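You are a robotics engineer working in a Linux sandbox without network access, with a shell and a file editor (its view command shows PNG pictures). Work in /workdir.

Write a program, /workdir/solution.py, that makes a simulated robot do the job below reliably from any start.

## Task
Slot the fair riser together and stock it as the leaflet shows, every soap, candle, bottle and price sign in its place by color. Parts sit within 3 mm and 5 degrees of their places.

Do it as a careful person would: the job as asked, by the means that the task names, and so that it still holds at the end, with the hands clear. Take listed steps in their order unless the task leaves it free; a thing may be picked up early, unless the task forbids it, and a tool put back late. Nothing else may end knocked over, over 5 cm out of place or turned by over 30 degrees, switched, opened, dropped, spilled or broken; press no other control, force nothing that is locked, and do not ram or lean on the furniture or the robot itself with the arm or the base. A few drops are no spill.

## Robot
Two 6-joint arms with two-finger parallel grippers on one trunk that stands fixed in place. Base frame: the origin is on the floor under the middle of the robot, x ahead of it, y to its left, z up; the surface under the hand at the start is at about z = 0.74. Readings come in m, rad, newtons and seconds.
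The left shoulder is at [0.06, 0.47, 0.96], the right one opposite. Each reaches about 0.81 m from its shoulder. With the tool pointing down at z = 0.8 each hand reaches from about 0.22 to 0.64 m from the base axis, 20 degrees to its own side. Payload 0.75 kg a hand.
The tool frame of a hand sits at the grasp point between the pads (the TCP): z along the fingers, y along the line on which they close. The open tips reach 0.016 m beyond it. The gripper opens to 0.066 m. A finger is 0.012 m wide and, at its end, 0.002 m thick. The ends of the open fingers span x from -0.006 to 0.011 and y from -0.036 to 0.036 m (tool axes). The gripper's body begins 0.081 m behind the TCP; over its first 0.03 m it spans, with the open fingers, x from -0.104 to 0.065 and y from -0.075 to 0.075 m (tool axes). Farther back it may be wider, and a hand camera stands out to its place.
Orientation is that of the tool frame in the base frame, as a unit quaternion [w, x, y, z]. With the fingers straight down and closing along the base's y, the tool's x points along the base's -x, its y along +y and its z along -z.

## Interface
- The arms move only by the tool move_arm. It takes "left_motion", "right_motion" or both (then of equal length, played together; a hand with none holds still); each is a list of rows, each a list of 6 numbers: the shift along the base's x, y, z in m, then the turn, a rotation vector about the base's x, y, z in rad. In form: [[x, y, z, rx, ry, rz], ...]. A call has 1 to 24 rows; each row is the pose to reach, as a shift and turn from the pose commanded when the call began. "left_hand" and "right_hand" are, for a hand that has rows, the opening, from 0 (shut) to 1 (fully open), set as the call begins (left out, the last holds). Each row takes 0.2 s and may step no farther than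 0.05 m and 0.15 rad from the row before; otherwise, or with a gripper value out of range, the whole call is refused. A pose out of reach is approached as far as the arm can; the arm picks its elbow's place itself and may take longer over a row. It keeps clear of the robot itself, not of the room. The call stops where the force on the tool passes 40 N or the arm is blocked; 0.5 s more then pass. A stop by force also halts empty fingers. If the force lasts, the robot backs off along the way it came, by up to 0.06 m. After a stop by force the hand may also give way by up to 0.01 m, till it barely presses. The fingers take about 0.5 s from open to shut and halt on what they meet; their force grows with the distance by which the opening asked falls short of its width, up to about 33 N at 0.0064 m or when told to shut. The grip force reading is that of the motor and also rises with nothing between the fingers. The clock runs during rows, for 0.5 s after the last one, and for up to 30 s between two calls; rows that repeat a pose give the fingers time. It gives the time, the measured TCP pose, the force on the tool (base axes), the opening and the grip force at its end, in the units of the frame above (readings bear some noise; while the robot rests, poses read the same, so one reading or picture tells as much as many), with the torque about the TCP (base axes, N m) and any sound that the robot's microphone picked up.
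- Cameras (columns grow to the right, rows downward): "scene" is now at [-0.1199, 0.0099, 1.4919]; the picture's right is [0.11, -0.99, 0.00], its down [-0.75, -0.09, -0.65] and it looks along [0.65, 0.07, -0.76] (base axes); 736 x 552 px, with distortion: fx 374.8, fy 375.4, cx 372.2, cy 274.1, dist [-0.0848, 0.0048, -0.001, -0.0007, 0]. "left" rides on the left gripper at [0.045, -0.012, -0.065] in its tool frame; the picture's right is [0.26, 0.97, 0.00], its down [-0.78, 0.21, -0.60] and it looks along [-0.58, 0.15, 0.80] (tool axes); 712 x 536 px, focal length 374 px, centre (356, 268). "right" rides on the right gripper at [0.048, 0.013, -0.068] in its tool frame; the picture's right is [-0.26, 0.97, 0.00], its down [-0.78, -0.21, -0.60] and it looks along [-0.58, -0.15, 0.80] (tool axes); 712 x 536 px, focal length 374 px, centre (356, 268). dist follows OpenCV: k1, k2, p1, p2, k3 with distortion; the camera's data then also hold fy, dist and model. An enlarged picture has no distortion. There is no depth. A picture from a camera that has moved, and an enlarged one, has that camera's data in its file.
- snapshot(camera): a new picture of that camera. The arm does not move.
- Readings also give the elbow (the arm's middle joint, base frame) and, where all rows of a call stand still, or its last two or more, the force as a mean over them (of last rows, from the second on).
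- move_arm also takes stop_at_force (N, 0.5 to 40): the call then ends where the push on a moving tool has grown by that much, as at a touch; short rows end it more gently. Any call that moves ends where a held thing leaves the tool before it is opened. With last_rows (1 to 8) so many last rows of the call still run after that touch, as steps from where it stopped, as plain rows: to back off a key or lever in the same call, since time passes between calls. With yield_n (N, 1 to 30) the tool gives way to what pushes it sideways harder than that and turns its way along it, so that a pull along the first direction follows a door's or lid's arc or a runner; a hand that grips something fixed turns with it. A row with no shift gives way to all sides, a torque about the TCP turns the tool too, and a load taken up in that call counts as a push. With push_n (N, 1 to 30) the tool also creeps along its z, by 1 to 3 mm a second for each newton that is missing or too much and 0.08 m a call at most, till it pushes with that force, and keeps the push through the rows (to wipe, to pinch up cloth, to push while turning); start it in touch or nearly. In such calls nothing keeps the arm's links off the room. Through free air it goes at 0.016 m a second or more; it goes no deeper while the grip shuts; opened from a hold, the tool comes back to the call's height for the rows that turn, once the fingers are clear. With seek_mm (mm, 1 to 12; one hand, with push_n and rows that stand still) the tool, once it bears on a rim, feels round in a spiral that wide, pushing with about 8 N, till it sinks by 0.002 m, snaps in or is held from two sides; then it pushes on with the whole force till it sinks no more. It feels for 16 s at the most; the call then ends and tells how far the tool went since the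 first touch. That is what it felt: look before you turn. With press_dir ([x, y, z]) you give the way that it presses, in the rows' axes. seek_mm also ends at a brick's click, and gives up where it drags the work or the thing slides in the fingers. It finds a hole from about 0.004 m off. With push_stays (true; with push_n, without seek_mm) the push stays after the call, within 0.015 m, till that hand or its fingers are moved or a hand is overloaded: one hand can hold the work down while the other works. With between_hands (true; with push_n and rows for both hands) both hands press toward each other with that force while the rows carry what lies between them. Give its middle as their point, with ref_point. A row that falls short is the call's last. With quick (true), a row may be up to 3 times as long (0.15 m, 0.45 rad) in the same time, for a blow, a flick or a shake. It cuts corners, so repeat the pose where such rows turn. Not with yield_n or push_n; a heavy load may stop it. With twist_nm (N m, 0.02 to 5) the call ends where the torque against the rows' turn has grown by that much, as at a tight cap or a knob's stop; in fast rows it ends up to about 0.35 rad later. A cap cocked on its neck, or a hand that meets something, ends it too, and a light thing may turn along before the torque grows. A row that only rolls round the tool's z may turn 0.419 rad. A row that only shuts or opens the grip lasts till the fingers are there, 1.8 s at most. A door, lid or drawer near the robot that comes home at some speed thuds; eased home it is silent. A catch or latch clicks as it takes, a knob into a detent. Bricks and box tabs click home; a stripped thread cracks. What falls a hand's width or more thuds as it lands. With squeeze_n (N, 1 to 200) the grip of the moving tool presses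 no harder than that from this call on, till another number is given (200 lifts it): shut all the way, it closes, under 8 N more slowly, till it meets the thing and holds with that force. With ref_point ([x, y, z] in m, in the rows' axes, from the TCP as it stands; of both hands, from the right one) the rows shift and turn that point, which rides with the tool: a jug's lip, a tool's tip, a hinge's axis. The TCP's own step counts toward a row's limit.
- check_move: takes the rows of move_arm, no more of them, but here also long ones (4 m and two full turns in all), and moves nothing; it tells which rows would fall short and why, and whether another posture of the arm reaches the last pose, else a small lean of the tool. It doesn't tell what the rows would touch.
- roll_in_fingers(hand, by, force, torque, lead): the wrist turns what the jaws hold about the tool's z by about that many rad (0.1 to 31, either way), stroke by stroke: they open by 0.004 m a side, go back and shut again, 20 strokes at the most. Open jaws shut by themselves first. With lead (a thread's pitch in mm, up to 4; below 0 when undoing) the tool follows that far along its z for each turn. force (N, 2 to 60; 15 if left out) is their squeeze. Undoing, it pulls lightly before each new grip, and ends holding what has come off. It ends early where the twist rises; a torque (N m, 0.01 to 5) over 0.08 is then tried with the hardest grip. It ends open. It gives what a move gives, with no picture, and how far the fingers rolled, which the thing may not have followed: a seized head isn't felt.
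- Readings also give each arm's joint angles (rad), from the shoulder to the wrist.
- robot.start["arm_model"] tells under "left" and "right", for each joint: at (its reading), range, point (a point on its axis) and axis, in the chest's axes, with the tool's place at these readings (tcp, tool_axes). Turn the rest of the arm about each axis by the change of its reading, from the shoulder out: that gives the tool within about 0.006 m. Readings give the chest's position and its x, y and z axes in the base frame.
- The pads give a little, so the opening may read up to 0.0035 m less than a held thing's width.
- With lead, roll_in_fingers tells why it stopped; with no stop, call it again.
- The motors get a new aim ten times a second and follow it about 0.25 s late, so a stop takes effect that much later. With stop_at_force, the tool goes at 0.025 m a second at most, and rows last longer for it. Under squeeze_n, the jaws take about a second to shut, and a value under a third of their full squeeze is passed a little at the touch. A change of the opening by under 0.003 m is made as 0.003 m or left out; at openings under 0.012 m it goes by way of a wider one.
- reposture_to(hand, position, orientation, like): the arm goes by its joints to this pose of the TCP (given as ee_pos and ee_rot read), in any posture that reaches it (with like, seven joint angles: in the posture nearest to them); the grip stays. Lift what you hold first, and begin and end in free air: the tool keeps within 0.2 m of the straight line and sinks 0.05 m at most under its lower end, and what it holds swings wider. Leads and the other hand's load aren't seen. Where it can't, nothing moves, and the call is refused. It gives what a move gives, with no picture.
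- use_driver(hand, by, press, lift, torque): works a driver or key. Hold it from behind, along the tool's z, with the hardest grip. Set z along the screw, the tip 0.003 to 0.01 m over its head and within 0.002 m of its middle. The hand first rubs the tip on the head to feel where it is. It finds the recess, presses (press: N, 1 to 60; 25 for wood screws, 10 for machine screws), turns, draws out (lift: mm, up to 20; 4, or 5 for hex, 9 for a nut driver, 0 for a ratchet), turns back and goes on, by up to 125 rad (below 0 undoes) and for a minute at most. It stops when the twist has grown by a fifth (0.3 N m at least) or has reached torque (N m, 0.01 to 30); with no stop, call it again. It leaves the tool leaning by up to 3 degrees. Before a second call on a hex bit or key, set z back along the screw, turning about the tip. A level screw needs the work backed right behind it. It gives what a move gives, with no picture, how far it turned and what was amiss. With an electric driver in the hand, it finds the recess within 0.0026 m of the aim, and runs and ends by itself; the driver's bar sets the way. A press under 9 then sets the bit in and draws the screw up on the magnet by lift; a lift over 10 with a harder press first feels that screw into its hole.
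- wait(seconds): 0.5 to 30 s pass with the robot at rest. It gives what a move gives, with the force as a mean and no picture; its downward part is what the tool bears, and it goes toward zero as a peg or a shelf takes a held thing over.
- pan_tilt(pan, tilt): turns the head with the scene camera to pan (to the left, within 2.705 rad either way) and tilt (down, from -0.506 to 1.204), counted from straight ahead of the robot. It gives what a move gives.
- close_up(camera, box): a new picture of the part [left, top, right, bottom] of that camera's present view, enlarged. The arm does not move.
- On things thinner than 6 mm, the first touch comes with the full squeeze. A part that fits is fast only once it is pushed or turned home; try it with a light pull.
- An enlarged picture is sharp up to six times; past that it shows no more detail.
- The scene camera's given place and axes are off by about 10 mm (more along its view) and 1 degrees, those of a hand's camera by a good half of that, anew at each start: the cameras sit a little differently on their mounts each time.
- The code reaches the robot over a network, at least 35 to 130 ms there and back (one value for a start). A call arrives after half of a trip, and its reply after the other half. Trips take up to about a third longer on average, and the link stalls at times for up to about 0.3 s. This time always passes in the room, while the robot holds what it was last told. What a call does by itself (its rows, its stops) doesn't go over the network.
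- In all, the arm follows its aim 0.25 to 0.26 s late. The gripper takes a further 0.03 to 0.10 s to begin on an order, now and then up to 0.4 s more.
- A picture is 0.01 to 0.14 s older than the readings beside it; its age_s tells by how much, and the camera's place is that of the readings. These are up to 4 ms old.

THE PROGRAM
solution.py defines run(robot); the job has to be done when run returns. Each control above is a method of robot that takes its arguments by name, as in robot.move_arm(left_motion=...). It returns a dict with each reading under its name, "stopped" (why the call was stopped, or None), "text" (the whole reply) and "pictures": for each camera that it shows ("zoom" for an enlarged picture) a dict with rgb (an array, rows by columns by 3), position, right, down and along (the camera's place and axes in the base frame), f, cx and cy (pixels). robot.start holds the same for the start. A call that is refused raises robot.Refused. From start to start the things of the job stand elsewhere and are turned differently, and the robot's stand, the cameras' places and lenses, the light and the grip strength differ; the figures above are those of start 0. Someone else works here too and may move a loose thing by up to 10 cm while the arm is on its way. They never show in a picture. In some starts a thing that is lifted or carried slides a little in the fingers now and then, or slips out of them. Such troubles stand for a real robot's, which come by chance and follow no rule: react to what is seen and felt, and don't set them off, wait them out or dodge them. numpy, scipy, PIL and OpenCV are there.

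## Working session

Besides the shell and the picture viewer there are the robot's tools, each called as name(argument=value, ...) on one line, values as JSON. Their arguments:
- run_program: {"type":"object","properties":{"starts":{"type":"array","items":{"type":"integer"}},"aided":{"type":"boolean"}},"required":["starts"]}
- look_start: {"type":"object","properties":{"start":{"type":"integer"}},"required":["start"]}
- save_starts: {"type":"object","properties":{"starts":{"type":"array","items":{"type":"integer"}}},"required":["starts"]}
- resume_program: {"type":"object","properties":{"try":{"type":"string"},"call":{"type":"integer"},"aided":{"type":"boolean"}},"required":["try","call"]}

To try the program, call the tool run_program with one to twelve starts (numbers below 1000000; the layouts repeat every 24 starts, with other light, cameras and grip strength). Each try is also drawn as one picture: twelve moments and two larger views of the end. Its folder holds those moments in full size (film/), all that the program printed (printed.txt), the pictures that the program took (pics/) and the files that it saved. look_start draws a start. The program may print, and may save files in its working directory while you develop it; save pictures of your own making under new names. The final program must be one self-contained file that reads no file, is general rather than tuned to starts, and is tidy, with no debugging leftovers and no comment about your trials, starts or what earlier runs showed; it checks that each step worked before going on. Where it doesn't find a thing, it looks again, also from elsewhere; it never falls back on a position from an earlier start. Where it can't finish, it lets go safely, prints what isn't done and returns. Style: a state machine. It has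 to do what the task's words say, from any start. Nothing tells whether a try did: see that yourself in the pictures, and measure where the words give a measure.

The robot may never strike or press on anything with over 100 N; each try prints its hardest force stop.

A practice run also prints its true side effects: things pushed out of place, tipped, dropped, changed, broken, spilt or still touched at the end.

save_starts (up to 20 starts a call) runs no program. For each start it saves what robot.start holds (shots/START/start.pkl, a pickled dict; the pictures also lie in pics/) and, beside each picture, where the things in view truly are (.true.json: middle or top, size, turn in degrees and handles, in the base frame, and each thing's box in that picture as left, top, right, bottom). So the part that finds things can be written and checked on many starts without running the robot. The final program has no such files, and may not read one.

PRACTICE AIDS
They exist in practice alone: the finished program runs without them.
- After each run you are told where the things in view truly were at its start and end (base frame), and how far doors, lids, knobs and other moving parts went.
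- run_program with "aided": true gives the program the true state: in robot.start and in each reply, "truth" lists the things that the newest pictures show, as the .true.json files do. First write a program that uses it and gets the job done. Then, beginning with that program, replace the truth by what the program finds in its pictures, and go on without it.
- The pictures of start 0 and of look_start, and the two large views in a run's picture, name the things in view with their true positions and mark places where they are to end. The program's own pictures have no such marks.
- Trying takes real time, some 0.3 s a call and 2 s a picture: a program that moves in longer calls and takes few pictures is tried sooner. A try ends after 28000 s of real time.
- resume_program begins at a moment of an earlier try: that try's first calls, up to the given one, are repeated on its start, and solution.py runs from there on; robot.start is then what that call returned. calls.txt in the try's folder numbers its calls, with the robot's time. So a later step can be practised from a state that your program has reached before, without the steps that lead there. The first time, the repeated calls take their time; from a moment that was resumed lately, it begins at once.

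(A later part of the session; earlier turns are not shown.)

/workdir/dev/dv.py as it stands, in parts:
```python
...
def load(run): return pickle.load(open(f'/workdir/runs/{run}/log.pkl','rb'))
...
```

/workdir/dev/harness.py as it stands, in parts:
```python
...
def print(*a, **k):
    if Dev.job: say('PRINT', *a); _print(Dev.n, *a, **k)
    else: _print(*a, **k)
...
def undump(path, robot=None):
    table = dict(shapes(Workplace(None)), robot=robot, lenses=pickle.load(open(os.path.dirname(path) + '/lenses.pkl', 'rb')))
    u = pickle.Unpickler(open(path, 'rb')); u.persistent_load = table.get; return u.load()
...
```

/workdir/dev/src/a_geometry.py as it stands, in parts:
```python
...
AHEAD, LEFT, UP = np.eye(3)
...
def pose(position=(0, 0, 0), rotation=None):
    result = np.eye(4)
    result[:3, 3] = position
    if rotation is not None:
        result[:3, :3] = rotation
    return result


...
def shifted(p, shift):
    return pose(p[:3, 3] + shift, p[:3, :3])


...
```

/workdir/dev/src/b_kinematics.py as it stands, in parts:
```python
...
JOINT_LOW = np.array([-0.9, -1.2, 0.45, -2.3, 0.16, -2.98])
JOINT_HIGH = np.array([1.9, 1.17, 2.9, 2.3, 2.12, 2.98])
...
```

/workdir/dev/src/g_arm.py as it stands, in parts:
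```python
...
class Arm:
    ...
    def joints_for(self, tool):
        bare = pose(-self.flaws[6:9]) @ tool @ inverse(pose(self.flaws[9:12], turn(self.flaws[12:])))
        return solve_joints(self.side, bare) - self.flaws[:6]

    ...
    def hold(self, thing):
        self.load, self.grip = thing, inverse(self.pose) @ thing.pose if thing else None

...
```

run_program(starts=[31,46,36,39,40,41,42,44,45,25,28,33])

```text
start 31: the program ran to its end; ended at 1796 s after 1082 calls; force stops 1, the hardest at 40 N; side effects: none; picture: runs/031_start31/film.png
truly, at the start (base frame, m): riser base middle [0.515, 0.184, 0.756], turned 90.0 degrees; stepped side middle [0.468, -0.064, 0.861], turned 0.0 degrees; stepped side middle [0.468, -0.101, 0.861], turned 0.0 degrees; front rail middle [0.465, 0.006, 0.762], turned 0.0 degrees; header sign middle [0.465, -0.028, 0.777], turned 0.0 degrees; soap shelf middle [0.465, 0.494, 0.755], turned 0.0 degrees; pink guest soap middle [0.325, 0.111, 0.77], turned -90.0 degrees; green guest soap middle [0.298, 0.272, 0.77], turned 121.0 degrees; purple guest soap middle [0.325, 0.196, 0.77], turned -90.0 degrees; pink price sign middle [0.349, -0.159, 0.771], turned -90.0 degrees; candle shelf middle [0.518, 0.667, 0.753], turned -44.0 degrees; yellow travel candle middle [0.571, -0.302, 0.757], turned 102.0 degrees; red travel candle middle [0.61, -0.23, 0.766], turned -177.0 degrees; teal travel candle middle [0.416, -0.3, 0.757], turned 128.0 degrees; yellow price sign middle [0.313, -0.159, 0.771], turned -90.0 degrees; bottle shelf middle [0.465, 0.406, 0.755], turned 0.0 degrees
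truly, at the end (base frame, m): riser base middle [0.499, 0.194, 0.756], turned -91.0 degrees; stepped side middle [0.496, 0.058, 0.865], turned -1.0 degrees; stepped side middle [0.502, 0.33, 0.865], turned -1.0 degrees; front rail middle [0.388, 0.197, 0.776], turned -91.0 degrees; header sign middle [0.61, 0.192, 0.964], turned -91.0 degrees; soap shelf middle [0.436, 0.195, 0.801], turned -91.0 degrees; pink guest soap middle [0.439, 0.29, 0.823], turned 89.0 degrees; green guest soap middle [0.438, 0.227, 0.823], turned -91.0 degrees; purple guest soap middle [0.437, 0.163, 0.823], turned 89.0 degrees; pink price sign middle [0.434, 0.1, 0.819], turned -91.0 degrees; candle shelf middle [0.5, 0.194, 0.837], turned -91.0 degrees; yellow travel candle middle [0.503, 0.288, 0.855], turned -70.0 degrees; red travel candle middle [0.502, 0.225, 0.855], turned -74.0 degrees; teal travel candle middle [0.501, 0.162, 0.855], turned 4.0 degrees; yellow price sign middle [0.498, 0.099, 0.855], turned -91.0 degrees; bottle shelf middle [0.565, 0.192, 0.873], turned -91.0 degrees
175 tow: the left arm stopped: stopped in row 12 (left hand): the force on the tool passed its limit at 40 N (the readings are from after the stop); the commanded pose is now the measured one
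395 approach: the bottle shelf is not where it was
seated 20

start 46: the program ran to its end; ended at 1780 s after 1089 calls; force stops 0; side effects: none; picture: runs/031_start46/film.png
truly, at the start (base frame, m): riser base middle [0.582, 0.135, 0.756], turned -174.0 degrees; stepped side middle [0.418, -0.114, 0.861], turned 0.0 degrees; stepped side middle [0.418, -0.151, 0.861], turned 0.0 degrees; front rail middle [0.415, -0.044, 0.762], turned 0.0 degrees; header sign middle [0.415, -0.078, 0.777], turned 0.0 degrees; soap shelf middle [0.415, 0.444, 0.755], turned 0.0 degrees; pink guest soap middle [0.31, 0.075, 0.77], turned 108.0 degrees; green guest soap middle [0.271, 0.285, 0.77], turned -86.0 degrees; purple guest soap middle [0.28, 0.168, 0.77], turned 173.0 degrees; pink price sign middle [0.299, -0.209, 0.771], turned -90.0 degrees; candle shelf middle [0.383, 0.592, 0.754], turned -2.0 degrees; yellow travel candle middle [0.421, -0.312, 0.762], turned -174.0 degrees; red travel candle middle [0.558, -0.336, 0.757], turned -162.0 degrees; teal travel candle middle [0.335, -0.273, 0.766], turned 88.0 degrees; yellow price sign middle [0.263, -0.209, 0.771], turned -90.0 degrees; bottle shelf middle [0.415, 0.356, 0.755], turned 0.0 degrees
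truly, at the end (base frame, m): riser base middle [0.442, 0.148, 0.756], turned -92.0 degrees; stepped side middle [0.446, 0.284, 0.865], turned -2.0 degrees; stepped side middle [0.438, 0.012, 0.865], turned -1.0 degrees; front rail middle [0.331, 0.151, 0.776], turned -92.0 degrees; header sign middle [0.553, 0.145, 0.964], turned -92.0 degrees; soap shelf middle [0.379, 0.15, 0.801], turned -92.0 degrees; pink guest soap middle [0.382, 0.244, 0.823], turned 88.0 degrees; green guest soap middle [0.38, 0.181, 0.823], turned -92.0 degrees; purple guest soap middle [0.377, 0.118, 0.823], turned 89.0 degrees; pink price sign middle [0.376, 0.054, 0.819], turned 89.0 degrees; candle shelf middle [0.443, 0.148, 0.837], turned -92.0 degrees; yellow travel candle middle [0.447, 0.242, 0.855], turned 103.0 degrees; red travel candle middle [0.443, 0.181, 0.855], turned -97.0 degrees; teal travel candle middle [0.442, 0.117, 0.855], turned -3.0 degrees; yellow price sign middle [0.441, 0.053, 0.855], turned 88.0 degrees; bottle shelf middle [0.507, 0.147, 0.873], turned -92.0 degrees
376 bring: the left arm stopped: stopped in row 4 (left hand): the held thing left the tool; the commanded pose is now the measured one
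seated 20

start 36: the program ran to its end; ended at 1570 s after 933 calls; force stops 0; side effects: none; picture: runs/031_start36/film.png
truly, at the start (base frame, m): riser base middle [0.511, 0.196, 0.756], turned -90.0 degrees; stepped side middle [0.477, -0.063, 0.861], turned 0.0 degrees; stepped side middle [0.477, -0.1, 0.861], turned 0.0 degrees; front rail middle [0.475, 0.007, 0.762], turned 0.0 degrees; header sign middle [0.475, -0.027, 0.777], turned 0.0 degrees; soap shelf middle [0.478, 0.495, 0.755], turned 0.0 degrees; pink guest soap middle [0.319, 0.134, 0.77], turned 177.0 degrees; green guest soap middle [0.308, 0.291, 0.77], turned 141.0 degrees; purple guest soap middle [0.336, 0.197, 0.77], turned -90.0 degrees; pink price sign middle [0.358, -0.158, 0.771], turned -90.0 degrees; candle shelf middle [0.496, 0.653, 0.754], turned -29.0 degrees; yellow travel candle middle [0.482, -0.229, 0.766], turned 178.0 degrees; red travel candle middle [0.546, -0.303, 0.757], turned 157.0 degrees; teal travel candle middle [0.386, -0.234, 0.766], turned 139.0 degrees; yellow price sign middle [0.322, -0.158, 0.771], turned -90.0 degrees; bottle shelf middle [0.477, 0.407, 0.755], turned 0.0 degrees
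truly, at the end (base frame, m): riser base middle [0.511, 0.196, 0.756], turned -90.0 degrees; stepped side middle [0.512, 0.332, 0.865], turned 0.0 degrees; stepped side middle [0.511, 0.06, 0.865], turned 0.0 degrees; front rail middle [0.4, 0.197, 0.776], turned -90.0 degrees; header sign middle [0.622, 0.195, 0.964], turned -90.0 degrees; soap shelf middle [0.449, 0.196, 0.801], turned -90.0 degrees; pink guest soap middle [0.45, 0.29, 0.823], turned -90.0 degrees; green guest soap middle [0.45, 0.227, 0.823], turned -90.0 degrees; purple guest soap middle [0.45, 0.164, 0.823], turned 90.0 degrees; pink price sign middle [0.449, 0.101, 0.819], turned -90.0 degrees; candle shelf middle [0.513, 0.195, 0.837], turned -90.0 degrees; yellow travel candle middle [0.515, 0.289, 0.855], turned -86.0 degrees; red travel candle middle [0.514, 0.226, 0.855], turned -64.0 degrees; teal travel candle middle [0.513, 0.163, 0.855], turned 69.0 degrees; yellow price sign middle [0.513, 0.099, 0.855], turned -90.0 degrees; bottle shelf middle [0.576, 0.195, 0.873], turned -90.0 degrees
562 grasp: the right arm can't reach
889 grasp: the right arm can't reach
seated 20

start 39: the program ran to its end; ended at 613 s after 365 calls; force stops 0; side effects: riser sign is still touched; picture: runs/031_start39/film.png
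truly, at the start (base frame, m): riser base middle [0.5, 0.146, 0.756], turned -90.0 degrees; stepped side middle [0.468, -0.114, 0.861], turned 0.0 degrees; stepped side middle [0.468, -0.151, 0.861], turned 0.0 degrees; front rail middle [0.465, -0.044, 0.762], turned 0.0 degrees; header sign middle [0.465, -0.078, 0.777], turned 0.0 degrees; soap shelf middle [0.465, 0.444, 0.755], turned 0.0 degrees; pink guest soap middle [0.325, 0.061, 0.77], turned -90.0 degrees; green guest soap middle [0.314, 0.282, 0.77], turned -19.0 degrees; purple guest soap middle [0.304, 0.191, 0.77], turned 166.0 degrees; pink price sign middle [0.349, -0.209, 0.771], turned -90.0 degrees; candle shelf middle [0.465, 0.532, 0.755], turned 0.0 degrees; yellow travel candle middle [0.477, -0.305, 0.763], turned -133.0 degrees; red travel candle middle [0.557, -0.282, 0.766], turned -7.0 degrees; teal travel candle middle [0.401, -0.309, 0.762], turned -84.0 degrees; yellow price sign middle [0.313, -0.209, 0.771], turned -90.0 degrees; bottle shelf middle [0.465, 0.356, 0.755], turned 0.0 degrees
truly, at the end (base frame, m): riser base middle [0.499, 0.146, 0.756], turned -90.0 degrees; stepped side middle [0.499, 0.282, 0.865], turned 0.0 degrees; stepped side middle [0.5, 0.01, 0.865], turned 0.0 degrees; front rail middle [0.465, -0.044, 0.762], turned 0.0 degrees; header sign middle [0.609, 0.143, 1.016], turned -90.0 degrees; soap shelf middle [0.437, 0.146, 0.801], turned -90.0 degrees; pink guest soap middle [0.325, 0.061, 0.77], turned -90.0 degrees; green guest soap middle [0.314, 0.282, 0.77], turned -19.0 degrees; purple guest soap middle [0.304, 0.191, 0.77], turned 166.0 degrees; pink price sign middle [0.349, -0.209, 0.771], turned -90.0 degrees; candle shelf middle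 [0.501, 0.146, 0.837], turned -90.0 degrees; yellow travel candle middle [0.477, -0.306, 0.763], turned -133.0 degrees; red travel candle middle [0.557, -0.282, 0.766], turned -7.0 degrees; teal travel candle middle [0.401, -0.309, 0.762], turned -84.0 degrees; yellow price sign middle [0.313, -0.209, 0.771], turned -90.0 degrees; bottle shelf middle [0.565, 0.146, 0.873], turned -90.0 degrees
365 insert: the header does not go in
365 recover: the left arm can't reach
365 recover: the left arm can't reach
365 recover: the left arm can't reach
365 recover: the left arm can't reach
365 recover: the left arm can't reach
365 recover: the left arm can't reach
365 recover: the left arm can't reach
365 recover: the left arm can't reach
365 recover: the left arm can't reach
365 recover: the left arm can't reach
365 recover: the left arm can't reach
365 recover: the left arm can't reach
365 recover: the left arm can't reach
365 recover: the left arm can't reach
365 recover: the left arm can't reach
365 recover: the left arm can't reach
365 recover: the left arm can't reach
365 Not done: header, rail, blue bottle, white bottle, orange bottle, yellow candle, red candle, teal candle, pink soap, green soap, purple soap, blue sign, yellow sign, pink sign
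seated 6

start 40: the program ran to its end; ended at 1510 s after 911 calls; force stops 1, the hardest at 40 N; side effects: none; picture: runs/031_start40/film.png
truly, at the start (base frame, m): riser base middle [0.451, 0.157, 0.756], turned -90.0 degrees; stepped side middle [0.419, -0.103, 0.861], turned 0.0 degrees; stepped side middle [0.419, -0.14, 0.861], turned 0.0 degrees; front rail middle [0.416, -0.033, 0.762], turned 0.0 degrees; header sign middle [0.416, -0.067, 0.777], turned 0.0 degrees; soap shelf middle [0.417, 0.455, 0.755], turned 0.0 degrees; pink guest soap middle [0.277, 0.121, 0.77], turned 24.0 degrees; green guest soap middle [0.253, 0.29, 0.77], turned -131.0 degrees; purple guest soap middle [0.289, 0.175, 0.77], turned 89.0 degrees; pink price sign middle [0.3, -0.198, 0.771], turned -90.0 degrees; candle shelf middle [0.417, 0.543, 0.755], turned 0.0 degrees; yellow travel candle middle [0.434, -0.281, 0.766], turned -23.0 degrees; red travel candle middle [0.51, -0.28, 0.766], turned 15.0 degrees; teal travel candle middle [0.33, -0.269, 0.766], turned -37.0 degrees; yellow price sign middle [0.264, -0.198, 0.771], turned -90.0 degrees; bottle shelf middle [0.447, 0.366, 0.755], turned 1.0 degrees
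truly, at the end (base frame, m): riser base middle [0.45, 0.159, 0.756], turned -90.0 degrees; stepped side middle [0.452, 0.295, 0.865], turned -1.0 degrees; stepped side middle [0.45, 0.023, 0.865], turned 0.0 degrees; front rail middle [0.34, 0.16, 0.776], turned -90.0 degrees; header sign middle [0.562, 0.157, 0.964], turned -91.0 degrees; soap shelf middle [0.388, 0.159, 0.801], turned -90.0 degrees; pink guest soap middle [0.39, 0.253, 0.823], turned 90.0 degrees; green guest soap middle [0.389, 0.19, 0.823], turned -91.0 degrees; purple guest soap middle [0.388, 0.127, 0.823], turned 90.0 degrees; pink price sign middle [0.388, 0.064, 0.819], turned 89.0 degrees; candle shelf middle [0.452, 0.159, 0.837], turned -90.0 degrees; yellow travel candle middle [0.454, 0.253, 0.855], turned 100.0 degrees; red travel candle middle [0.452, 0.19, 0.855], turned 22.0 degrees; teal travel candle middle [0.453, 0.129, 0.855], turned -143.0 degrees; yellow price sign middle [0.451, 0.064, 0.855], turned 89.0 degrees; bottle shelf middle [0.516, 0.158, 0.873], turned -90.0 degrees
243 grasp: the left arm stopped: stopped in row 7 (left hand): the force on the tool passed its limit at 40 N (the readings are from after the stop); the commanded pose is now the measured one
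359 grasp: the left arm can't reach
373 grasp: the left arm can't reach
415 approach: the right arm can't reach
774 grasp: the right arm can't reach
seated 20

start 41: the program ran to its end; ended at 789 s after 422 calls; force stops 0; side effects: riser rail on the floor; picture: runs/031_start41/film.png
truly, at the start (base frame, m): riser base middle [0.449, 0.046, 0.756], turned -90.0 degrees; stepped side middle [0.418, -0.214, 0.861], turned 0.0 degrees; stepped side middle [0.418, -0.251, 0.861], turned 0.0 degrees; front rail middle [0.415, -0.144, 0.762], turned 0.0 degrees; header sign middle [0.415, -0.178, 0.777], turned 0.0 degrees; soap shelf middle [0.415, 0.344, 0.755], turned 0.0 degrees; pink guest soap middle [0.246, -0.016, 0.77], turned -55.0 degrees; green guest soap middle [0.224, 0.125, 0.765], turned -179.0 degrees; purple guest soap middle [0.275, 0.046, 0.77], turned -90.0 degrees; pink price sign middle [0.299, -0.309, 0.771], turned -90.0 degrees; candle shelf middle [0.405, 0.517, 0.746], turned -179.0 degrees; yellow travel candle middle [0.437, -0.367, 0.766], turned -90.0 degrees; red travel candle middle [0.545, -0.383, 0.766], turned -50.0 degrees; teal travel candle middle [0.358, -0.414, 0.761], turned 76.0 degrees; yellow price sign middle [0.263, -0.309, 0.771], turned -90.0 degrees; bottle shelf middle [0.415, 0.256, 0.755], turned 0.0 degrees
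truly, at the end (base frame, m): riser base middle [0.45, 0.046, 0.756], turned -90.0 degrees; stepped side middle [0.45, 0.182, 0.865], turned 0.0 degrees; stepped side middle [0.45, -0.09, 0.865], turned 0.0 degrees; front rail middle [-0.145, -0.27, 0.033], turned -156.0 degrees; header sign middle [0.561, 0.046, 0.964], turned 90.0 degrees; soap shelf middle [0.387, 0.046, 0.801], turned -90.0 degrees; pink guest soap middle [0.246, -0.016, 0.77], turned -55.0 degrees; green guest soap middle [0.223, 0.125, 0.764], turned -179.0 degrees; purple guest soap middle [0.275, 0.046, 0.77], turned -90.0 degrees; pink price sign middle [0.296, -0.309, 0.771], turned -90.0 degrees; candle shelf middle [0.451, 0.046, 0.837], turned -90.0 degrees; yellow travel candle middle [0.437, -0.367, 0.766], turned -90.0 degrees; red travel candle middle [0.545, -0.383, 0.766], turned -50.0 degrees; teal travel candle middle [0.358, -0.415, 0.761], turned 76.0 degrees; yellow price sign middle [0.263, -0.309, 0.771], turned -90.0 degrees; bottle shelf middle [0.516, 0.046, 0.873], turned -90.0 degrees
356 insert: the rail is not seen in the hand
366 align: the rail is not seen in the hand
374 approach: the rail is not seen in the other hand
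379 inspect: the rail is not seen in the hand
382 inspect: the rail is not seen in the hand
385 inspect: the rail is not seen in the hand
388 inspect: the rail is not seen in the hand
391 inspect: the rail is not seen in the hand
394 inspect: the rail is not seen in the hand
397 inspect: the rail is not seen in the hand
403 approach: the rail is not seen in the other hand
407 inspect: the rail is not seen in the hand
410 inspect: the rail is not seen in the hand
413 inspect: the rail is not seen in the hand
422 Not done: rail, blue bottle, white bottle, orange bottle, yellow candle, red candle, teal candle, pink soap, green soap, purple soap, blue sign, yellow sign, pink sign
seated 7

start 42: the program ran to its end; ended at 1526 s after 880 calls; force stops 0; side effects: none; picture: runs/031_start42/film.png
truly, at the start (base frame, m): riser base middle [0.45, 0.146, 0.756], turned -90.0 degrees; stepped side middle [0.418, -0.114, 0.861], turned 0.0 degrees; stepped side middle [0.418, -0.151, 0.861], turned 0.0 degrees; front rail middle [0.415, -0.044, 0.762], turned 0.0 degrees; header sign middle [0.415, -0.078, 0.777], turned 0.0 degrees; soap shelf middle [0.415, 0.444, 0.755], turned 0.0 degrees; pink guest soap middle [0.228, 0.078, 0.761], turned 97.0 degrees; green guest soap middle [0.284, 0.241, 0.77], turned 83.0 degrees; purple guest soap middle [0.251, 0.149, 0.77], turned 44.0 degrees; pink price sign middle [0.299, -0.209, 0.771], turned -90.0 degrees; candle shelf middle [0.415, 0.532, 0.755], turned 0.0 degrees; yellow travel candle middle [0.346, -0.344, 0.757], turned 21.0 degrees; red travel candle middle [0.541, -0.312, 0.762], turned 147.0 degrees; teal travel candle middle [0.359, -0.267, 0.766], turned -90.0 degrees; yellow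 price sign middle [0.263, -0.209, 0.771], turned -90.0 degrees; bottle shelf middle [0.415, 0.356, 0.755], turned 0.0 degrees
truly, at the end (base frame, m): riser base middle [0.45, 0.146, 0.756], turned -90.0 degrees; stepped side middle [0.451, 0.282, 0.865], turned 0.0 degrees; stepped side middle [0.451, 0.01, 0.865], turned 0.0 degrees; front rail middle [0.339, 0.146, 0.776], turned -90.0 degrees; header sign middle [0.561, 0.145, 0.964], turned -90.0 degrees; soap shelf middle [0.388, 0.146, 0.801], turned -90.0 degrees; pink guest soap middle [0.389, 0.24, 0.823], turned 90.0 degrees; green guest soap middle [0.388, 0.177, 0.823], turned 90.0 degrees; purple guest soap middle [0.388, 0.114, 0.823], turned -90.0 degrees; pink price sign middle [0.388, 0.05, 0.819], turned 90.0 degrees; candle shelf middle [0.452, 0.146, 0.837], turned -90.0 degrees; yellow travel candle middle [0.453, 0.24, 0.855], turned 136.0 degrees; red travel candle middle [0.452, 0.178, 0.855], turned -113.0 degrees; teal travel candle middle [0.452, 0.116, 0.855], turned 136.0 degrees; yellow price sign middle [0.452, 0.051, 0.855], turned 89.0 degrees; bottle shelf middle [0.515, 0.145, 0.873], turned -90.0 degrees
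332 grasp: the left arm can't reach
377 approach: the blue bottle is not where it was
402 approach: the left arm can't reach
530 approach: the red candle is not where it was
616 approach: the blue bottle is not where it was
seated 20

start 44: the program ran to its end; ended at 264 s after 152 calls; force stops 0; side effects: riser side1 is still touched; picture: runs/031_start44/film.png
truly, at the start (base frame, m): riser base middle [0.5, 0.196, 0.756], turned -90.0 degrees; stepped side middle [0.468, -0.064, 0.861], turned 0.0 degrees; stepped side middle [0.468, -0.101, 0.861], turned 0.0 degrees; front rail middle [0.465, 0.006, 0.762], turned 0.0 degrees; header sign middle [0.465, -0.028, 0.777], turned 0.0 degrees; soap shelf middle [0.465, 0.494, 0.755], turned 0.0 degrees; pink guest soap middle [0.303, 0.126, 0.77], turned 41.0 degrees; green guest soap middle [0.325, 0.281, 0.77], turned -90.0 degrees; purple guest soap middle [0.308, 0.213, 0.77], turned -97.0 degrees; pink price sign middle [0.349, -0.159, 0.771], turned -90.0 degrees; candle shelf middle [0.425, 0.654, 0.753], turned -158.0 degrees; yellow travel candle middle [0.509, -0.298, 0.757], turned -134.0 degrees; red travel candle middle [0.625, -0.298, 0.757], turned -54.0 degrees; teal travel candle middle [0.431, -0.283, 0.757], turned 90.0 degrees; yellow price sign middle [0.313, -0.159, 0.771], turned -90.0 degrees; bottle shelf middle [0.465, 0.406, 0.755], turned 0.0 degrees
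truly, at the end (base frame, m): riser base middle [0.5, 0.196, 0.756], turned -90.0 degrees; stepped side middle [0.503, 0.33, 0.872], turned 0.0 degrees; stepped side middle [0.468, -0.101, 0.861], turned 0.0 degrees; front rail middle [0.465, 0.006, 0.762], turned 0.0 degrees; header sign middle [0.465, -0.028, 0.777], turned 0.0 degrees; soap shelf middle [0.465, 0.494, 0.755], turned 0.0 degrees; pink guest soap middle [0.303, 0.126, 0.77], turned 41.0 degrees; green guest soap middle [0.325, 0.281, 0.77], turned -90.0 degrees; purple guest soap middle [0.308, 0.213, 0.77], turned -97.0 degrees; pink price sign middle [0.349, -0.159, 0.771], turned -90.0 degrees; candle shelf middle [0.425, 0.655, 0.753], turned -158.0 degrees; yellow travel candle middle [0.509, -0.298, 0.757], turned -134.0 degrees; red travel candle middle [0.625, -0.298, 0.757], turned -54.0 degrees; teal travel candle middle [0.431, -0.283, 0.757], turned 90.0 degrees; yellow price sign middle [0.313, -0.159, 0.771], turned -90.0 degrees; bottle shelf middle [0.465, 0.406, 0.755], turned 0.0 degrees
26 approach: the left side is not where it was
152 insert: the left arm can't reach
152 recover: the left arm can't reach
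152 recover: the left arm can't reach
152 recover: the left arm can't reach
152 recover: the left arm can't reach
152 recover: the left arm can't reach
152 recover: the left arm can't reach
152 recover: the left arm can't reach
152 recover: the left arm can't reach
152 recover: the left arm can't reach
152 recover: the left arm can't reach
152 recover: the left arm can't reach
152 recover: the left arm can't reach
152 recover: the left arm can't reach
152 recover: the left arm can't reach
152 recover: the left arm can't reach
152 recover: the left arm can't reach
152 Not done: left side, right side, soap shelf, candle shelf, bottle shelf, header, rail, blue bottle, white bottle, orange bottle, yellow candle, red candle, teal candle, pink soap, green soap, purple soap, blue sign, yellow sign, pink sign
seated 1

start 45: the program ran to its end; ended at 1013 s after 638 calls; force stops 1, the hardest at 46 N; side effects: none; picture: runs/031_start45/film.png
truly, at the start (base frame, m): riser base middle [0.449, 0.096, 0.756], turned -90.0 degrees; stepped side middle [0.418, -0.164, 0.861], turned 0.0 degrees; stepped side middle [0.418, -0.201, 0.861], turned 0.0 degrees; front rail middle [0.415, -0.094, 0.762], turned 0.0 degrees; header sign middle [0.415, -0.128, 0.777], turned 0.0 degrees; soap shelf middle [0.415, 0.394, 0.755], turned 0.0 degrees; pink guest soap middle [0.269, 0.028, 0.77], turned 131.0 degrees; green guest soap middle [0.248, 0.178, 0.77], turned -128.0 degrees; purple guest soap middle [0.252, 0.115, 0.77], turned -38.0 degrees; pink price sign middle [0.299, -0.259, 0.771], turned -90.0 degrees; candle shelf middle [0.415, 0.482, 0.755], turned 0.0 degrees; yellow travel candle middle [0.47, -0.394, 0.757], turned -22.0 degrees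; red travel candle middle [0.575, -0.401, 0.757], turned 106.0 degrees; teal travel candle middle [0.359, -0.317, 0.766], turned -90.0 degrees; yellow price sign middle [0.263, -0.259, 0.771], turned -90.0 degrees; bottle shelf middle [0.415, 0.306, 0.755], turned 0.0 degrees
truly, at the end (base frame, m): riser base middle [0.45, 0.096, 0.756], turned -90.0 degrees; stepped side middle [0.45, 0.236, 0.866], turned 0.0 degrees; stepped side middle [0.45, -0.039, 0.865], turned 0.0 degrees; front rail middle [0.415, -0.094, 0.762], turned 0.0 degrees; header sign middle [0.415, -0.128, 0.777], turned 0.0 degrees; soap shelf middle [0.377, 0.254, 0.805], turned -85.0 degrees; pink guest soap middle [0.269, 0.028, 0.77], turned 131.0 degrees; green guest soap middle [0.248, 0.178, 0.77], turned -128.0 degrees; purple guest soap middle [0.252, 0.115, 0.77], turned -38.0 degrees; pink price sign middle [0.299, -0.259, 0.771], turned -90.0 degrees; candle shelf middle [0.415, 0.482, 0.755], turned 0.0 degrees; yellow travel candle middle [0.47, -0.394, 0.757], turned -22.0 degrees; red travel candle middle [0.575, -0.401, 0.757], turned 106.0 degrees; teal travel candle middle [0.359, -0.317, 0.766], turned -90.0 degrees; yellow price sign middle [0.263, -0.259, 0.771], turned -90.0 degrees; bottle shelf middle [0.415, 0.306, 0.755], turned 0.0 degrees
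191 approach: the soap shelf is not where it was
200 locate: the left arm stopped: stopped in row 2 (left hand): the force on the tool passed its limit at 46 N (the readings are from after the stop); the commanded pose is now the measured one
239 locate: the soap shelf is not found
276 locate: the soap shelf is not found
315 locate: the soap shelf is not found
356 locate: the soap shelf is not found
397 locate: the soap shelf is not found
438 plan: no way to take the soap shelf
479 locate: the soap shelf is not found
520 locate: the soap shelf is not found
558 locate: the soap shelf is not found
595 locate: the soap shelf is not found
634 locate: the soap shelf is not found
638 Not done: soap shelf, candle shelf, bottle shelf, header, rail, blue bottle, white bottle, orange bottle, yellow candle, red candle, teal candle, pink soap, green soap, purple soap, blue sign, yellow sign, pink sign
seated 3

start 25: the program ran to its end; ended at 1691 s after 1033 calls; force stops 0; side effects: none; picture: runs/031_start25/film.png
truly, at the start (base frame, m): riser base middle [0.55, 0.146, 0.756], turned -90.0 degrees; stepped side middle [0.518, -0.114, 0.861], turned 0.0 degrees; stepped side middle [0.518, -0.151, 0.861], turned 0.0 degrees; front rail middle [0.515, -0.044, 0.762], turned 0.0 degrees; header sign middle [0.515, -0.078, 0.777], turned 0.0 degrees; soap shelf middle [0.515, 0.444, 0.755], turned 0.0 degrees; pink guest soap middle [0.375, 0.061, 0.77], turned -90.0 degrees; green guest soap middle [0.375, 0.231, 0.77], turned -90.0 degrees; purple guest soap middle [0.351, 0.15, 0.77], turned -134.0 degrees; pink price sign middle [0.399, -0.209, 0.771], turned -90.0 degrees; candle shelf middle [0.548, 0.61, 0.753], turned -16.0 degrees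; yellow travel candle middle [0.57, -0.33, 0.757], turned 0.0 degrees; red travel candle middle [0.651, -0.347, 0.757], turned 79.0 degrees; teal travel candle middle [0.451, -0.348, 0.757], turned 4.0 degrees; yellow price sign middle [0.363, -0.209, 0.771], turned -90.0 degrees; bottle shelf middle [0.515, 0.356, 0.755], turned 0.0 degrees
truly, at the end (base frame, m): riser base middle [0.55, 0.146, 0.756], turned -90.0 degrees; stepped side middle [0.55, 0.281, 0.865], turned 0.0 degrees; stepped side middle [0.55, 0.01, 0.865], turned 0.0 degrees; front rail middle [0.438, 0.146, 0.776], turned 90.0 degrees; header sign middle [0.66, 0.146, 0.964], turned 90.0 degrees; soap shelf middle [0.487, 0.145, 0.801], turned -90.0 degrees; pink guest soap middle [0.488, 0.24, 0.823], turned -90.0 degrees; green guest soap middle [0.486, 0.176, 0.823], turned 91.0 degrees; purple guest soap middle [0.487, 0.113, 0.823], turned 91.0 degrees; pink price sign middle [0.486, 0.05, 0.819], turned -90.0 degrees; candle shelf middle [0.551, 0.145, 0.837], turned -90.0 degrees; yellow travel candle middle [0.552, 0.239, 0.855], turned 168.0 degrees; red travel candle middle [0.551, 0.176, 0.855], turned -166.0 degrees; teal travel candle middle [0.551, 0.113, 0.855], turned 93.0 degrees; yellow price sign middle [0.55, 0.05, 0.855], turned -90.0 degrees; bottle shelf middle [0.615, 0.145, 0.873], turned -90.0 degrees
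535 grasp: the right arm can't reach
959 approach: the right arm can't reach
seated 20

start 28: the program ran to its end; ended at 2314 s after 1241 calls; force stops 0; side effects: none; picture: runs/031_start28/film.png
truly, at the start (base frame, m): riser base middle [0.5, 0.096, 0.756], turned -90.0 degrees; stepped side middle [0.468, -0.164, 0.861], turned 0.0 degrees; stepped side middle [0.468, -0.201, 0.861], turned 0.0 degrees; front rail middle [0.465, -0.094, 0.762], turned 0.0 degrees; header sign middle [0.465, -0.128, 0.777], turned 0.0 degrees; soap shelf middle [0.465, 0.394, 0.755], turned 0.0 degrees; pink guest soap middle [0.325, 0.011, 0.77], turned -90.0 degrees; green guest soap middle [0.325, 0.181, 0.77], turned -90.0 degrees; purple guest soap middle [0.279, 0.106, 0.766], turned 3.0 degrees; pink price sign middle [0.349, -0.259, 0.771], turned -90.0 degrees; candle shelf middle [0.465, 0.482, 0.755], turned 0.0 degrees; yellow travel candle middle [0.462, -0.343, 0.766], turned -110.0 degrees; red travel candle middle [0.532, -0.393, 0.757], turned -12.0 degrees; teal travel candle middle [0.383, -0.358, 0.762], turned 175.0 degrees; yellow price sign middle [0.313, -0.259, 0.771], turned -90.0 degrees; bottle shelf middle [0.465, 0.306, 0.755], turned 0.0 degrees
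truly, at the end (base frame, m): riser base middle [0.507, 0.086, 0.756], turned -89.0 degrees; stepped side middle [0.505, 0.222, 0.865], turned 1.0 degrees; stepped side middle [0.51, -0.05, 0.865], turned 1.0 degrees; front rail middle [0.396, 0.083, 0.776], turned 91.0 degrees; header sign middle [0.618, 0.088, 0.964], turned -89.0 degrees; soap shelf middle [0.445, 0.084, 0.801], turned -89.0 degrees; pink guest soap middle [0.444, 0.178, 0.823], turned -89.0 degrees; green guest soap middle [0.445, 0.115, 0.823], turned -88.0 degrees; purple guest soap middle [0.445, 0.053, 0.823], turned 91.0 degrees; pink price sign middle [0.447, -0.011, 0.819], turned 91.0 degrees; candle shelf middle [0.508, 0.086, 0.837], turned -89.0 degrees; yellow travel candle middle [0.508, 0.18, 0.855], turned -159.0 degrees; red travel candle middle [0.508, 0.118, 0.855], turned 79.0 degrees; teal travel candle middle [0.508, 0.055, 0.855], turned -50.0 degrees; yellow price sign middle [0.51, -0.01, 0.855], turned 90.0 degrees; bottle shelf middle [0.572, 0.087, 0.873], turned -89.0 degrees
346 approach: the right arm can't reach
807 insert: the purple soap does not go in
958 align: the purple soap is not seen in the hand
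1040 insert: the purple soap is not seen in the hand
1084 align: the purple soap is not seen in the hand
seated 20

start 33: the program ran to its end; ended at 1264 s after 761 calls; force stops 0; side effects: none; picture: runs/031_start33/film.png
truly, at the start (base frame, m): riser base middle [0.499, 0.246, 0.756], turned -90.0 degrees; stepped side middle [0.468, -0.014, 0.861], turned 0.0 degrees; stepped side middle [0.468, -0.051, 0.861], turned 0.0 degrees; front rail middle [0.465, 0.056, 0.762], turned 0.0 degrees; header sign middle [0.465, 0.022, 0.777], turned 0.0 degrees; soap shelf middle [0.465, 0.544, 0.755], turned 0.0 degrees; pink guest soap middle [0.304, 0.144, 0.77], turned 47.0 degrees; green guest soap middle [0.325, 0.331, 0.77], turned -90.0 degrees; purple guest soap middle [0.298, 0.246, 0.77], turned -88.0 degrees; pink price sign middle [0.349, -0.109, 0.771], turned -90.0 degrees; candle shelf middle [0.487, 0.641, 0.755], turned -177.0 degrees; yellow travel candle middle [0.478, -0.238, 0.757], turned 88.0 degrees; red travel candle middle [0.566, -0.225, 0.757], turned -138.0 degrees; teal travel candle middle [0.373, -0.192, 0.766], turned -30.0 degrees; yellow price sign middle [0.313, -0.109, 0.771], turned -90.0 degrees; bottle shelf middle [0.465, 0.456, 0.755], turned 0.0 degrees
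truly, at the end (base frame, m): riser base middle [0.5, 0.246, 0.756], turned -90.0 degrees; stepped side middle [0.501, 0.382, 0.865], turned 0.0 degrees; stepped side middle [0.501, 0.11, 0.865], turned 0.0 degrees; front rail middle [0.39, 0.245, 0.776], turned -90.0 degrees; header sign middle [0.612, 0.246, 0.964], turned -90.0 degrees; soap shelf middle [0.437, 0.245, 0.801], turned -90.0 degrees; pink guest soap middle [0.438, 0.34, 0.823], turned 90.0 degrees; green guest soap middle [0.437, 0.276, 0.823], turned -90.0 degrees; purple guest soap middle [0.437, 0.213, 0.823], turned 90.0 degrees; pink price sign middle [0.437, 0.149, 0.819], turned -90.0 degrees; candle shelf middle [0.502, 0.245, 0.837], turned -90.0 degrees; yellow travel candle middle [0.503, 0.34, 0.855], turned 173.0 degrees; red travel candle middle [0.504, 0.277, 0.855], turned -62.0 degrees; teal travel candle middle [0.503, 0.213, 0.855], turned 59.0 degrees; yellow price sign middle [0.503, 0.149, 0.855], turned -90.0 degrees; bottle shelf middle [0.566, 0.245, 0.873], turned -90.0 degrees
282 approach: the blue bottle is not where it was
seated 20
```

```bash
cd /workdir/dev; cat src/b_kinematics.py; cat ex.sh; cat lg.py | head -30
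```

```text
# ---------------------------------------------------------------- arm kinematics

MIRROR = {"left": -1.0, "right": 1.0}
SHOULDER = {"left": np.array([0.06, 0.47, 0.96]), "right": np.array([0.06, -0.47, 0.96])}
UPPER_ARM, ELBOW_SET, FOREARM, HAND = np.hypot(0.3, 0.06), np.arctan2(0.06, 0.3), 0.3, 0.1997
JOINT_LOW = np.array([-0.9, -1.2, 0.45, -2.3, 0.16, -2.98])
JOINT_HIGH = np.array([1.9, 1.17, 2.9, 2.3, 2.12, 2.98])


def about(axis, angle):
    """Rotation matrices about the x, y or z axis, for any array of angles."""
    angle = np.asarray(angle, float)
    i, j = (axis + 1) % 3, (axis + 2) % 3
    result = np.zeros(angle.shape + (3, 3))
    result[..., axis, axis] = 1
    result[..., i, i] = result[..., j, j] = np.cos(angle)
    result[..., j, i] = np.sin(angle)
    result[..., i, j] = -np.sin(angle)
    return result


def chain(side, q):
    """Tool pose, joint places and joint axes for joint angles of shape (..., 6)."""
    s = MIRROR[side]
    waist = about(2, s * q[..., 0])
    fore = waist @ about(1, q[..., 1] + q[..., 2] - np.pi / 2)
    roll = fore @ about(0, s * q[..., 3])
    pitch = roll @ about(1, q[..., 4])
    elbow = SHOULDER[side] + UPPER_ARM * (waist @ about(1, q[..., 1] + ELBOW_SET))[..., 2]
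    wrist = elbow + FOREARM * fore[..., 0]
    tool = np.zeros(q.shape[:-1] + (4, 4))
    tool[..., :3, :3] = pitch @ about(0, s * q[..., 5]) @ about(1, np.pi / 2)
    tool[..., :3, 3] = wrist + HAND * pitch[..., 0]
    tool[..., 3, 3] = 1
    shoulder = SHOULDER[side] + 0 * elbow
    places = np.stack([shoulder, shoulder, elbow, wrist, wrist, wrist], -2)
    axes = np.stack([s * waist[..., 2], waist[..., 1], waist[..., 1],
                     s * fore[..., 0], roll[..., 1], s * pitch[..., 0]], -2)
    return tool, places, axes


def forward(side, q):
    return chain(side, q)[0]


def solve_joints(side, tool):
    """Joint angles for tool poses of shape (..., 4, 4); beyond reach the elbow is straight."""
    s = MIRROR[side]
    d = tool[..., :3, 3] - HAND * tool[..., :3, 2] - SHOULDER[side]
    heading = np.arctan2(d[..., 1], d[..., 0])
    bend = np.arccos(np.clip(((d * d).sum(-1) - UPPER_ARM ** 2 - FOREARM ** 2)
                             / (2 * UPPER_ARM * FOREARM), -1, 1))
    lean = (np.arctan2(np.hypot(d[..., 0], d[..., 1]), d[..., 2])
            - np.arctan2(FOREARM * np.sin(bend), UPPER_ARM + FOREARM * np.cos(bend)))
    fore = about(2, heading) @ about(1, lean + bend - np.pi / 2)
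    m = fore.swapaxes(-1, -2) @ tool[..., :3, :3] @ about(1, -np.pi / 2)
    return np.stack([s * heading, lean - ELBOW_SET, bend + ELBOW_SET, s * np.arctan2(m[..., 1, 0], -m[..., 2, 0]),
                     np.arccos(np.clip(m[..., 0, 0], -1, 1)), s * np.arctan2(m[..., 0, 1], m[..., 0, 2])], -1)


def strain(q):
    """A cost that grows toward the joints' limits and is infinite beyond them."""
    room = np.minimum(q - JOINT_LOW, JOINT_HIGH - q)
    return np.where((room > 0).all(-1), 3 * np.exp(-room.clip(0) / 0.13).sum(-1) + q ** 2 @ (0, 0, 0, 0.08, 0, 0.04), np.inf)


def joint_drag(side, q):
    """How far the soft joints sag under gravity, and half the play that friction gives them."""
    tool, places, axes = chain(side, q)
    ends = np.array([places[3]] * 3 + [tool[:3, 3]] * 3)
    lever = (np.cross(ends - places, -UP) * axes).sum(1)
    sag = lever * [0, 0.042, 0.03, 0.04, 0.012, 0]
    play = np.array([0.0023, 0, 0.006, 0.0016, 0.0033, 0.0025]) + abs(lever) * [0, 0.028, 0, 0.01, 0.006, 0]
    return sag, play
#!/bin/bash
# ex.sh run_start from to [grep -v pattern]
awk -F'[][ ]+' -v a=$2 -v b=$3 '$2>=a && $2<=b' /workdir/runs/$1/log.txt | grep -v "letters\|CHOOSE\|${4:-zzzz}" | sed 's/ cpu.*//; s/observe \([0-9.]*\)s/obs/; s/  */ /g; s/(the readings.*//; s/; the commanded.*//' | cut -c1-${W:-170}
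import sys,glob,re
# summary of a batch: python lg.py 020
for d in sorted(glob.glob('/workdir/runs/%s_start*'%sys.argv[1]),key=lambda d:int(d.split('start')[1])):
    L=open(d+'/log.txt').read().split('\n'); ins={}
    for l in L:
        m=re.search(r'\] INSERT (.*) (left|right)  cpu',l)
        if m: ins[m[1]]=ins.get(m[1],0)+1
    print('==',d.split('/')[-1],[l for l in L if l][-1][:12],'HO',sum('HAND_OVER' in l for l in L),'SD',sum('SET_DOWN' in l for l in L),'retries',{k:v for k,v in ins.items() if v>1})
    if len(sys.argv)>2:
        for l in L:
            if 'MOVED' in l or 'GONE' in l or 'TEXT' in l: print('   ',l[:150])
```

```bash
cd /workdir/dev; cat > tmp.py <<'E'
from dv import *
for run,n,at in (('36',562,'grasp'),('36',889,'grasp'),('40',359,'grasp'),('40',373,'grasp'),('40',415,'recover'),('40',774,'grasp'),('42',332,'grasp'),('42',402,'recover'),('25',535,'grasp'),('25',959,'recover'),('28',346,'recover'),('39',365,'recover'),('44',152,'recover')):
    run='031_start'+run
    fs=[f for f in glob.glob('/workdir/runs/%s/s*_%s.pkl'%(run,at)) if int(os.path.basename(f)[1:5])<=n]; job=undump(max(fs))[0]; a=job.arm
    g=job.thing.pose@job.hold.tools[0] if job.hold else shifted(a.pose,UP*0.03)
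    print(run[4:],os.path.basename(max(fs)),job.thing.name,a.side,'q',a.q,'goal',a.joints_for(g),'load',a.load is not None)
print(JOINT_LOW,JOINT_HIGH)
E
python tmp.py
```

```text
start36 s0562_grasp.pkl yellow candle right q [ 0.5   0.65  1.46  0.06  1.02 -1.28] goal [0.49 0.68 1.5  0.06 0.95 2.09] load False
start36 s0889_grasp.pkl pink sign right q [ 0.45  0.43  2.18  1.5   0.69 -2.38] goal [ 0.98  0.99  1.07 -0.35  1.76  2.61] load False
start40 s0359_grasp.pkl rail left q [ 1.06  0.97  0.86 -0.24  1.18  1.18] goal [ 0.87  1.35  0.19  0.19  1.78 -2.21] load False
start40 s0373_grasp.pkl rail left q [ 1.07  0.99  0.84 -0.25  1.2   1.18] goal [ 0.87  1.35  0.19  0.19  1.77 -2.21] load False
start40 s0415_recover.pkl blue bottle right q [0.36 0.71 1.36 0.54 0.77 1.99] goal [ 0.7   1.39  0.2  -0.5   1.71 -1.29] load False
start40 s0774_grasp.pkl blue sign right q [ 0.77  0.35  1.98  0.    0.8  -0.8 ] goal [0.8  0.44 1.92 0.01 0.76 2.38] load False
start42 s0332_grasp.pkl rail left q [ 1.1   1.06  0.68 -0.27  1.25  1.12] goal [ 0.9   1.35  0.19  0.17  1.73 -2.25] load False
start42 s0402_recover.pkl blue bottle left q [ 1.07  0.66  1.42  0.38  0.6  -0.81] goal [ 1.01  1.37  0.2   0.47  1.68 -1.83] load False
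start25 s0535_grasp.pkl white bottle right q [ 0.56  0.68  1.38  0.03  1.12 -1.92] goal [0.55 0.72 1.39 0.03 1.05 1.37] load False
start25 s0959_recover.pkl yellow sign right q [ 0.04  0.48  2.27  1.42  1.1  -2.65] goal [ 0.96  1.09  1.03 -0.51  1.97  2.62] load False
start28 s0346_recover.pkl blue bottle right q [ 0.42  0.75  1.33 -0.44  0.63  0.75] goal [ 0.29  1.4   0.19  0.1   2.08 -2.85] load False
start39 s0365_recover.pkl header left q [0.18 0.8  0.73 1.08 1.43 1.69] goal [0.18 0.82 0.58 1.06 1.49 1.8 ] load True
start44 s0152_recover.pkl left side left q [ 0.49  0.4   2.38 -2.4   0.7   2.89] goal [ 0.49  0.29  2.39 -2.32  0.62  2.78] load True
[-0.9  -1.2   0.45 -2.3   0.16 -2.98] [1.9  1.17 2.9  2.3  2.12 2.98]
```

```bash
cd /workdir/dev; python - <<'E'
import pickle
s=pickle.load(open('/workdir/shots/0/start.pkl','rb'))
print([j['range'] for j in s['arm_model']['left']['joints']] if 'joints' in s['arm_model']['left'] else s['arm_model']['left'])
E
python lg.py 031 | cut -c1-220; W=150 bash ex.sh 031_start39 268 310 "move\|settle"
```

```text
{'at': [0.91385, 0.32515, 0.0, 1.18944, -0.00052, 1.64427, 0.90949], 'range': [[-3.05433, 3.05433], [-1.81514, 1.22173], [0.0, 0.0], [0.03491, 3.10669], [-3.05433, 3.05433], [-1.8326, 2.19911], [-3.05433, 3.05433]], 'point': [[0.06, 0.47, -0.048], [0.06, 0.47, 0.0], [0.06, 0.47, 0.0], [0.153, 0.3494, 0.2652], [0.275, 0.1913, 0.2765], [0.3359, 0.1122, 0.2821], [0.3349, 0.1137, 0.1773]], 'axis': [[0.0, 0.0, -1.0], [0.7918, 0.6107, 0.0], [0.0, 0.0, 0.0], [0.7918, 0.6107, 0.0], [-0.6098, 0.7906, -0.0561], [0.7918, 0.6108, 0.0005], [0.0102, -0.0141, 0.9998]], 'slides': [False, False, False, False, False, False, False], 'tcp': [0.334, 0.1151, 0.0824], 'tool_axes': [[-0.9999, 0.0034, 0.0095], [0.0036, 0.9999, 0.014], [-0.0094,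 0.0141, -0.9999]]}
== 031_start25 [1033  1691] HO 3 SD 15 retries {'green soap': 2, 'blue sign': 2}
== 031_start28 [1241  2314] HO 4 SD 5 retries {'rail': 2, 'purple soap': 24, 'blue sign': 2}
== 031_start31 [1082  1796] HO 6 SD 11 retries {'blue sign': 2}
== 031_start33 [ 761  1264] HO 1 SD 5 retries {}
== 031_start36 [ 933  1569] HO 3 SD 7 retries {'header': 6}
== 031_start39 [ 365   613] HO 1 SD 0 retries {'header': 8}
== 031_start40 [ 911  1509] HO 2 SD 5 retries {'header': 6, 'pink sign': 2}
== 031_start41 [ 422   789] HO 4 SD 3 retries {'rail': 2}
== 031_start42 [ 880  1525] HO 2 SD 3 retries {'right side': 3, 'header': 2}
== 031_start44 [ 152   264] HO 0 SD 0 retries {'left side': 6}
== 031_start45 [ 638  1012] HO 1 SD 1 retries {'left side': 2, 'right side': 2}
== 031_start46 [1089  1780] HO 2 SD 11 retries {'left side': 2, 'header': 4, 'rail': 3}
[ 268 448] obs q0.80 n1 S:0.84/563 key 0.89/122 l:0.82/235 key 0.90/34 header(-0.2 -0.1 0.0 |-0.0 0.1 0.0)
[ 268 448] to seat (1.1 -0.7 50.0 |-0.4 -0.4 0.1) misfit 1.24
[ 273 459] obs q0.81 n1 S:0.83/572 key 0.83/122 l:0.82/242 key 0.91/34 header(-0.1 0.0 -0.2 |0.0 0.1 -0.1)
[ 273 459] to seat (-0.2 -0.4 43.7 |0.0 -0.0 -0.1) misfit 0.38
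[ 273 459] INSERT header left 
[ 274 462] nudge -11.4 (-1.1 -0.1 -11.6 |-0.1 0.1 0.0) F [26.6, -3.9, 0.7]
[ 275 464] nudge -11.4 (0.7 -0.3 -7.6 |-0.0 -0.4 -0.1) F [22.1, -2.5, 1.2]
[ 276 467] nudge -11.4 (0.0 -0.6 -6.7 |-0.2 -0.3 -0.1) F [4.7, -0.8, -0.3]
[ 278 467] obs q0.82 n1 S:0.84/563 key 0.93/91 l:0.84/284 key 0.93/30 header(0.4 0.3 -0.3 |0.0 -0.0 0.2) left side(-0.2 -0.1 0.0 |0.1 -0.0 0.0) right 
[ 278 467] to seat (0.1 -0.7 17.5 |-0.3 -0.6 -0.1) misfit 0.71
[ 281 469] obs q0.81 n1 S:0.84/563 key 0.86/122 l:0.83/231 key 0.93/34 header(-0.1 0.0 0.0 |0.1 -0.1 0.1) left side(0.2 0.1 -0.0 |-0.1 0.0 -0.0) right
[ 281 469] to seat (-0.0 -1.9 53.8 |-0.3 -1.1 -0.3) misfit 1.88
[ 281 469] ALIGN header left 
[ 285 476] obs q0.80 n1 S:0.83/574 key 0.82/123 l:0.81/242 key 0.90/35 header(0.1 0.1 0.1 |0.0 0.0 -0.2)
[ 285 476] to seat (-0.4 -0.1 43.4 |0.0 0.4 -0.2) misfit 0.84
[ 293 497] obs q0.80 n1 S:0.83/568 key 0.83/122 l:0.82/244 key 0.88/36 header(-0.3 -0.3 -0.1 |-0.0 0.1 -0.1)
[ 293 497] to seat (-1.5 0.3 44.4 |0.1 0.3 -0.1) misfit 1.87
[ 294 500] INSERT header left 
[ 295 503] nudge -12.1 (-0.6 -0.3 -12.1 |-0.1 -0.0 -0.2) F [25.3, -3.2, 1.1]
[ 296 506] nudge -12.1 (-0.3 -0.2 -10.6 |-0.0 0.0 -0.0) F [23.5, -3.8, -0.6]
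[ 297 509] nudge -12.1 (1.1 -0.4 -6.1 |-0.3 -0.7 0.0) F [18.0, -2.0, 1.0]
[ 299 509] obs q0.82 n1 S:0.84/563 key 0.92/91 l:0.85/280 key 0.92/30 header(-0.0 0.2 0.0 |0.0 -0.0 -0.0)
[ 299 509] to seat (-0.0 -0.5 17.6 |-0.3 -0.8 -0.1) misfit 0.55
[ 302 511] obs q0.80 n1 S:0.85/560 key 0.89/121 l:0.82/231 key 0.89/37 header(0.1 -0.0 0.1 |0.1 -0.0 0.1)
[ 302 511] to seat (-0.1 -1.0 53.3 |-0.4 -0.8 0.1) misfit 1.04
[ 302 511] ALIGN header left 
[ 306 518] obs q0.78 n1 S:0.84/567 key 0.87/122 l:0.79/229 key 0.88/36 header(-0.1 0.1 -0.3 |0.1 0.0 -0.2)
[ 306 518] to seat (-0.5 -0.9 48.1 |-0.4 -0.2 -0.3) misfit 1.25
[ 310 525] obs q0.79 n1 S:0.84/562 key 0.88/120 l:0.80/234 key 0.88/35 header(-0.1 0.0 0.2 |-0.0 0.1 0.0)
[ 310 525] to seat (0.1 0.7 48.2 |-0.1 -0.1 0.1) misfit 0.72
```

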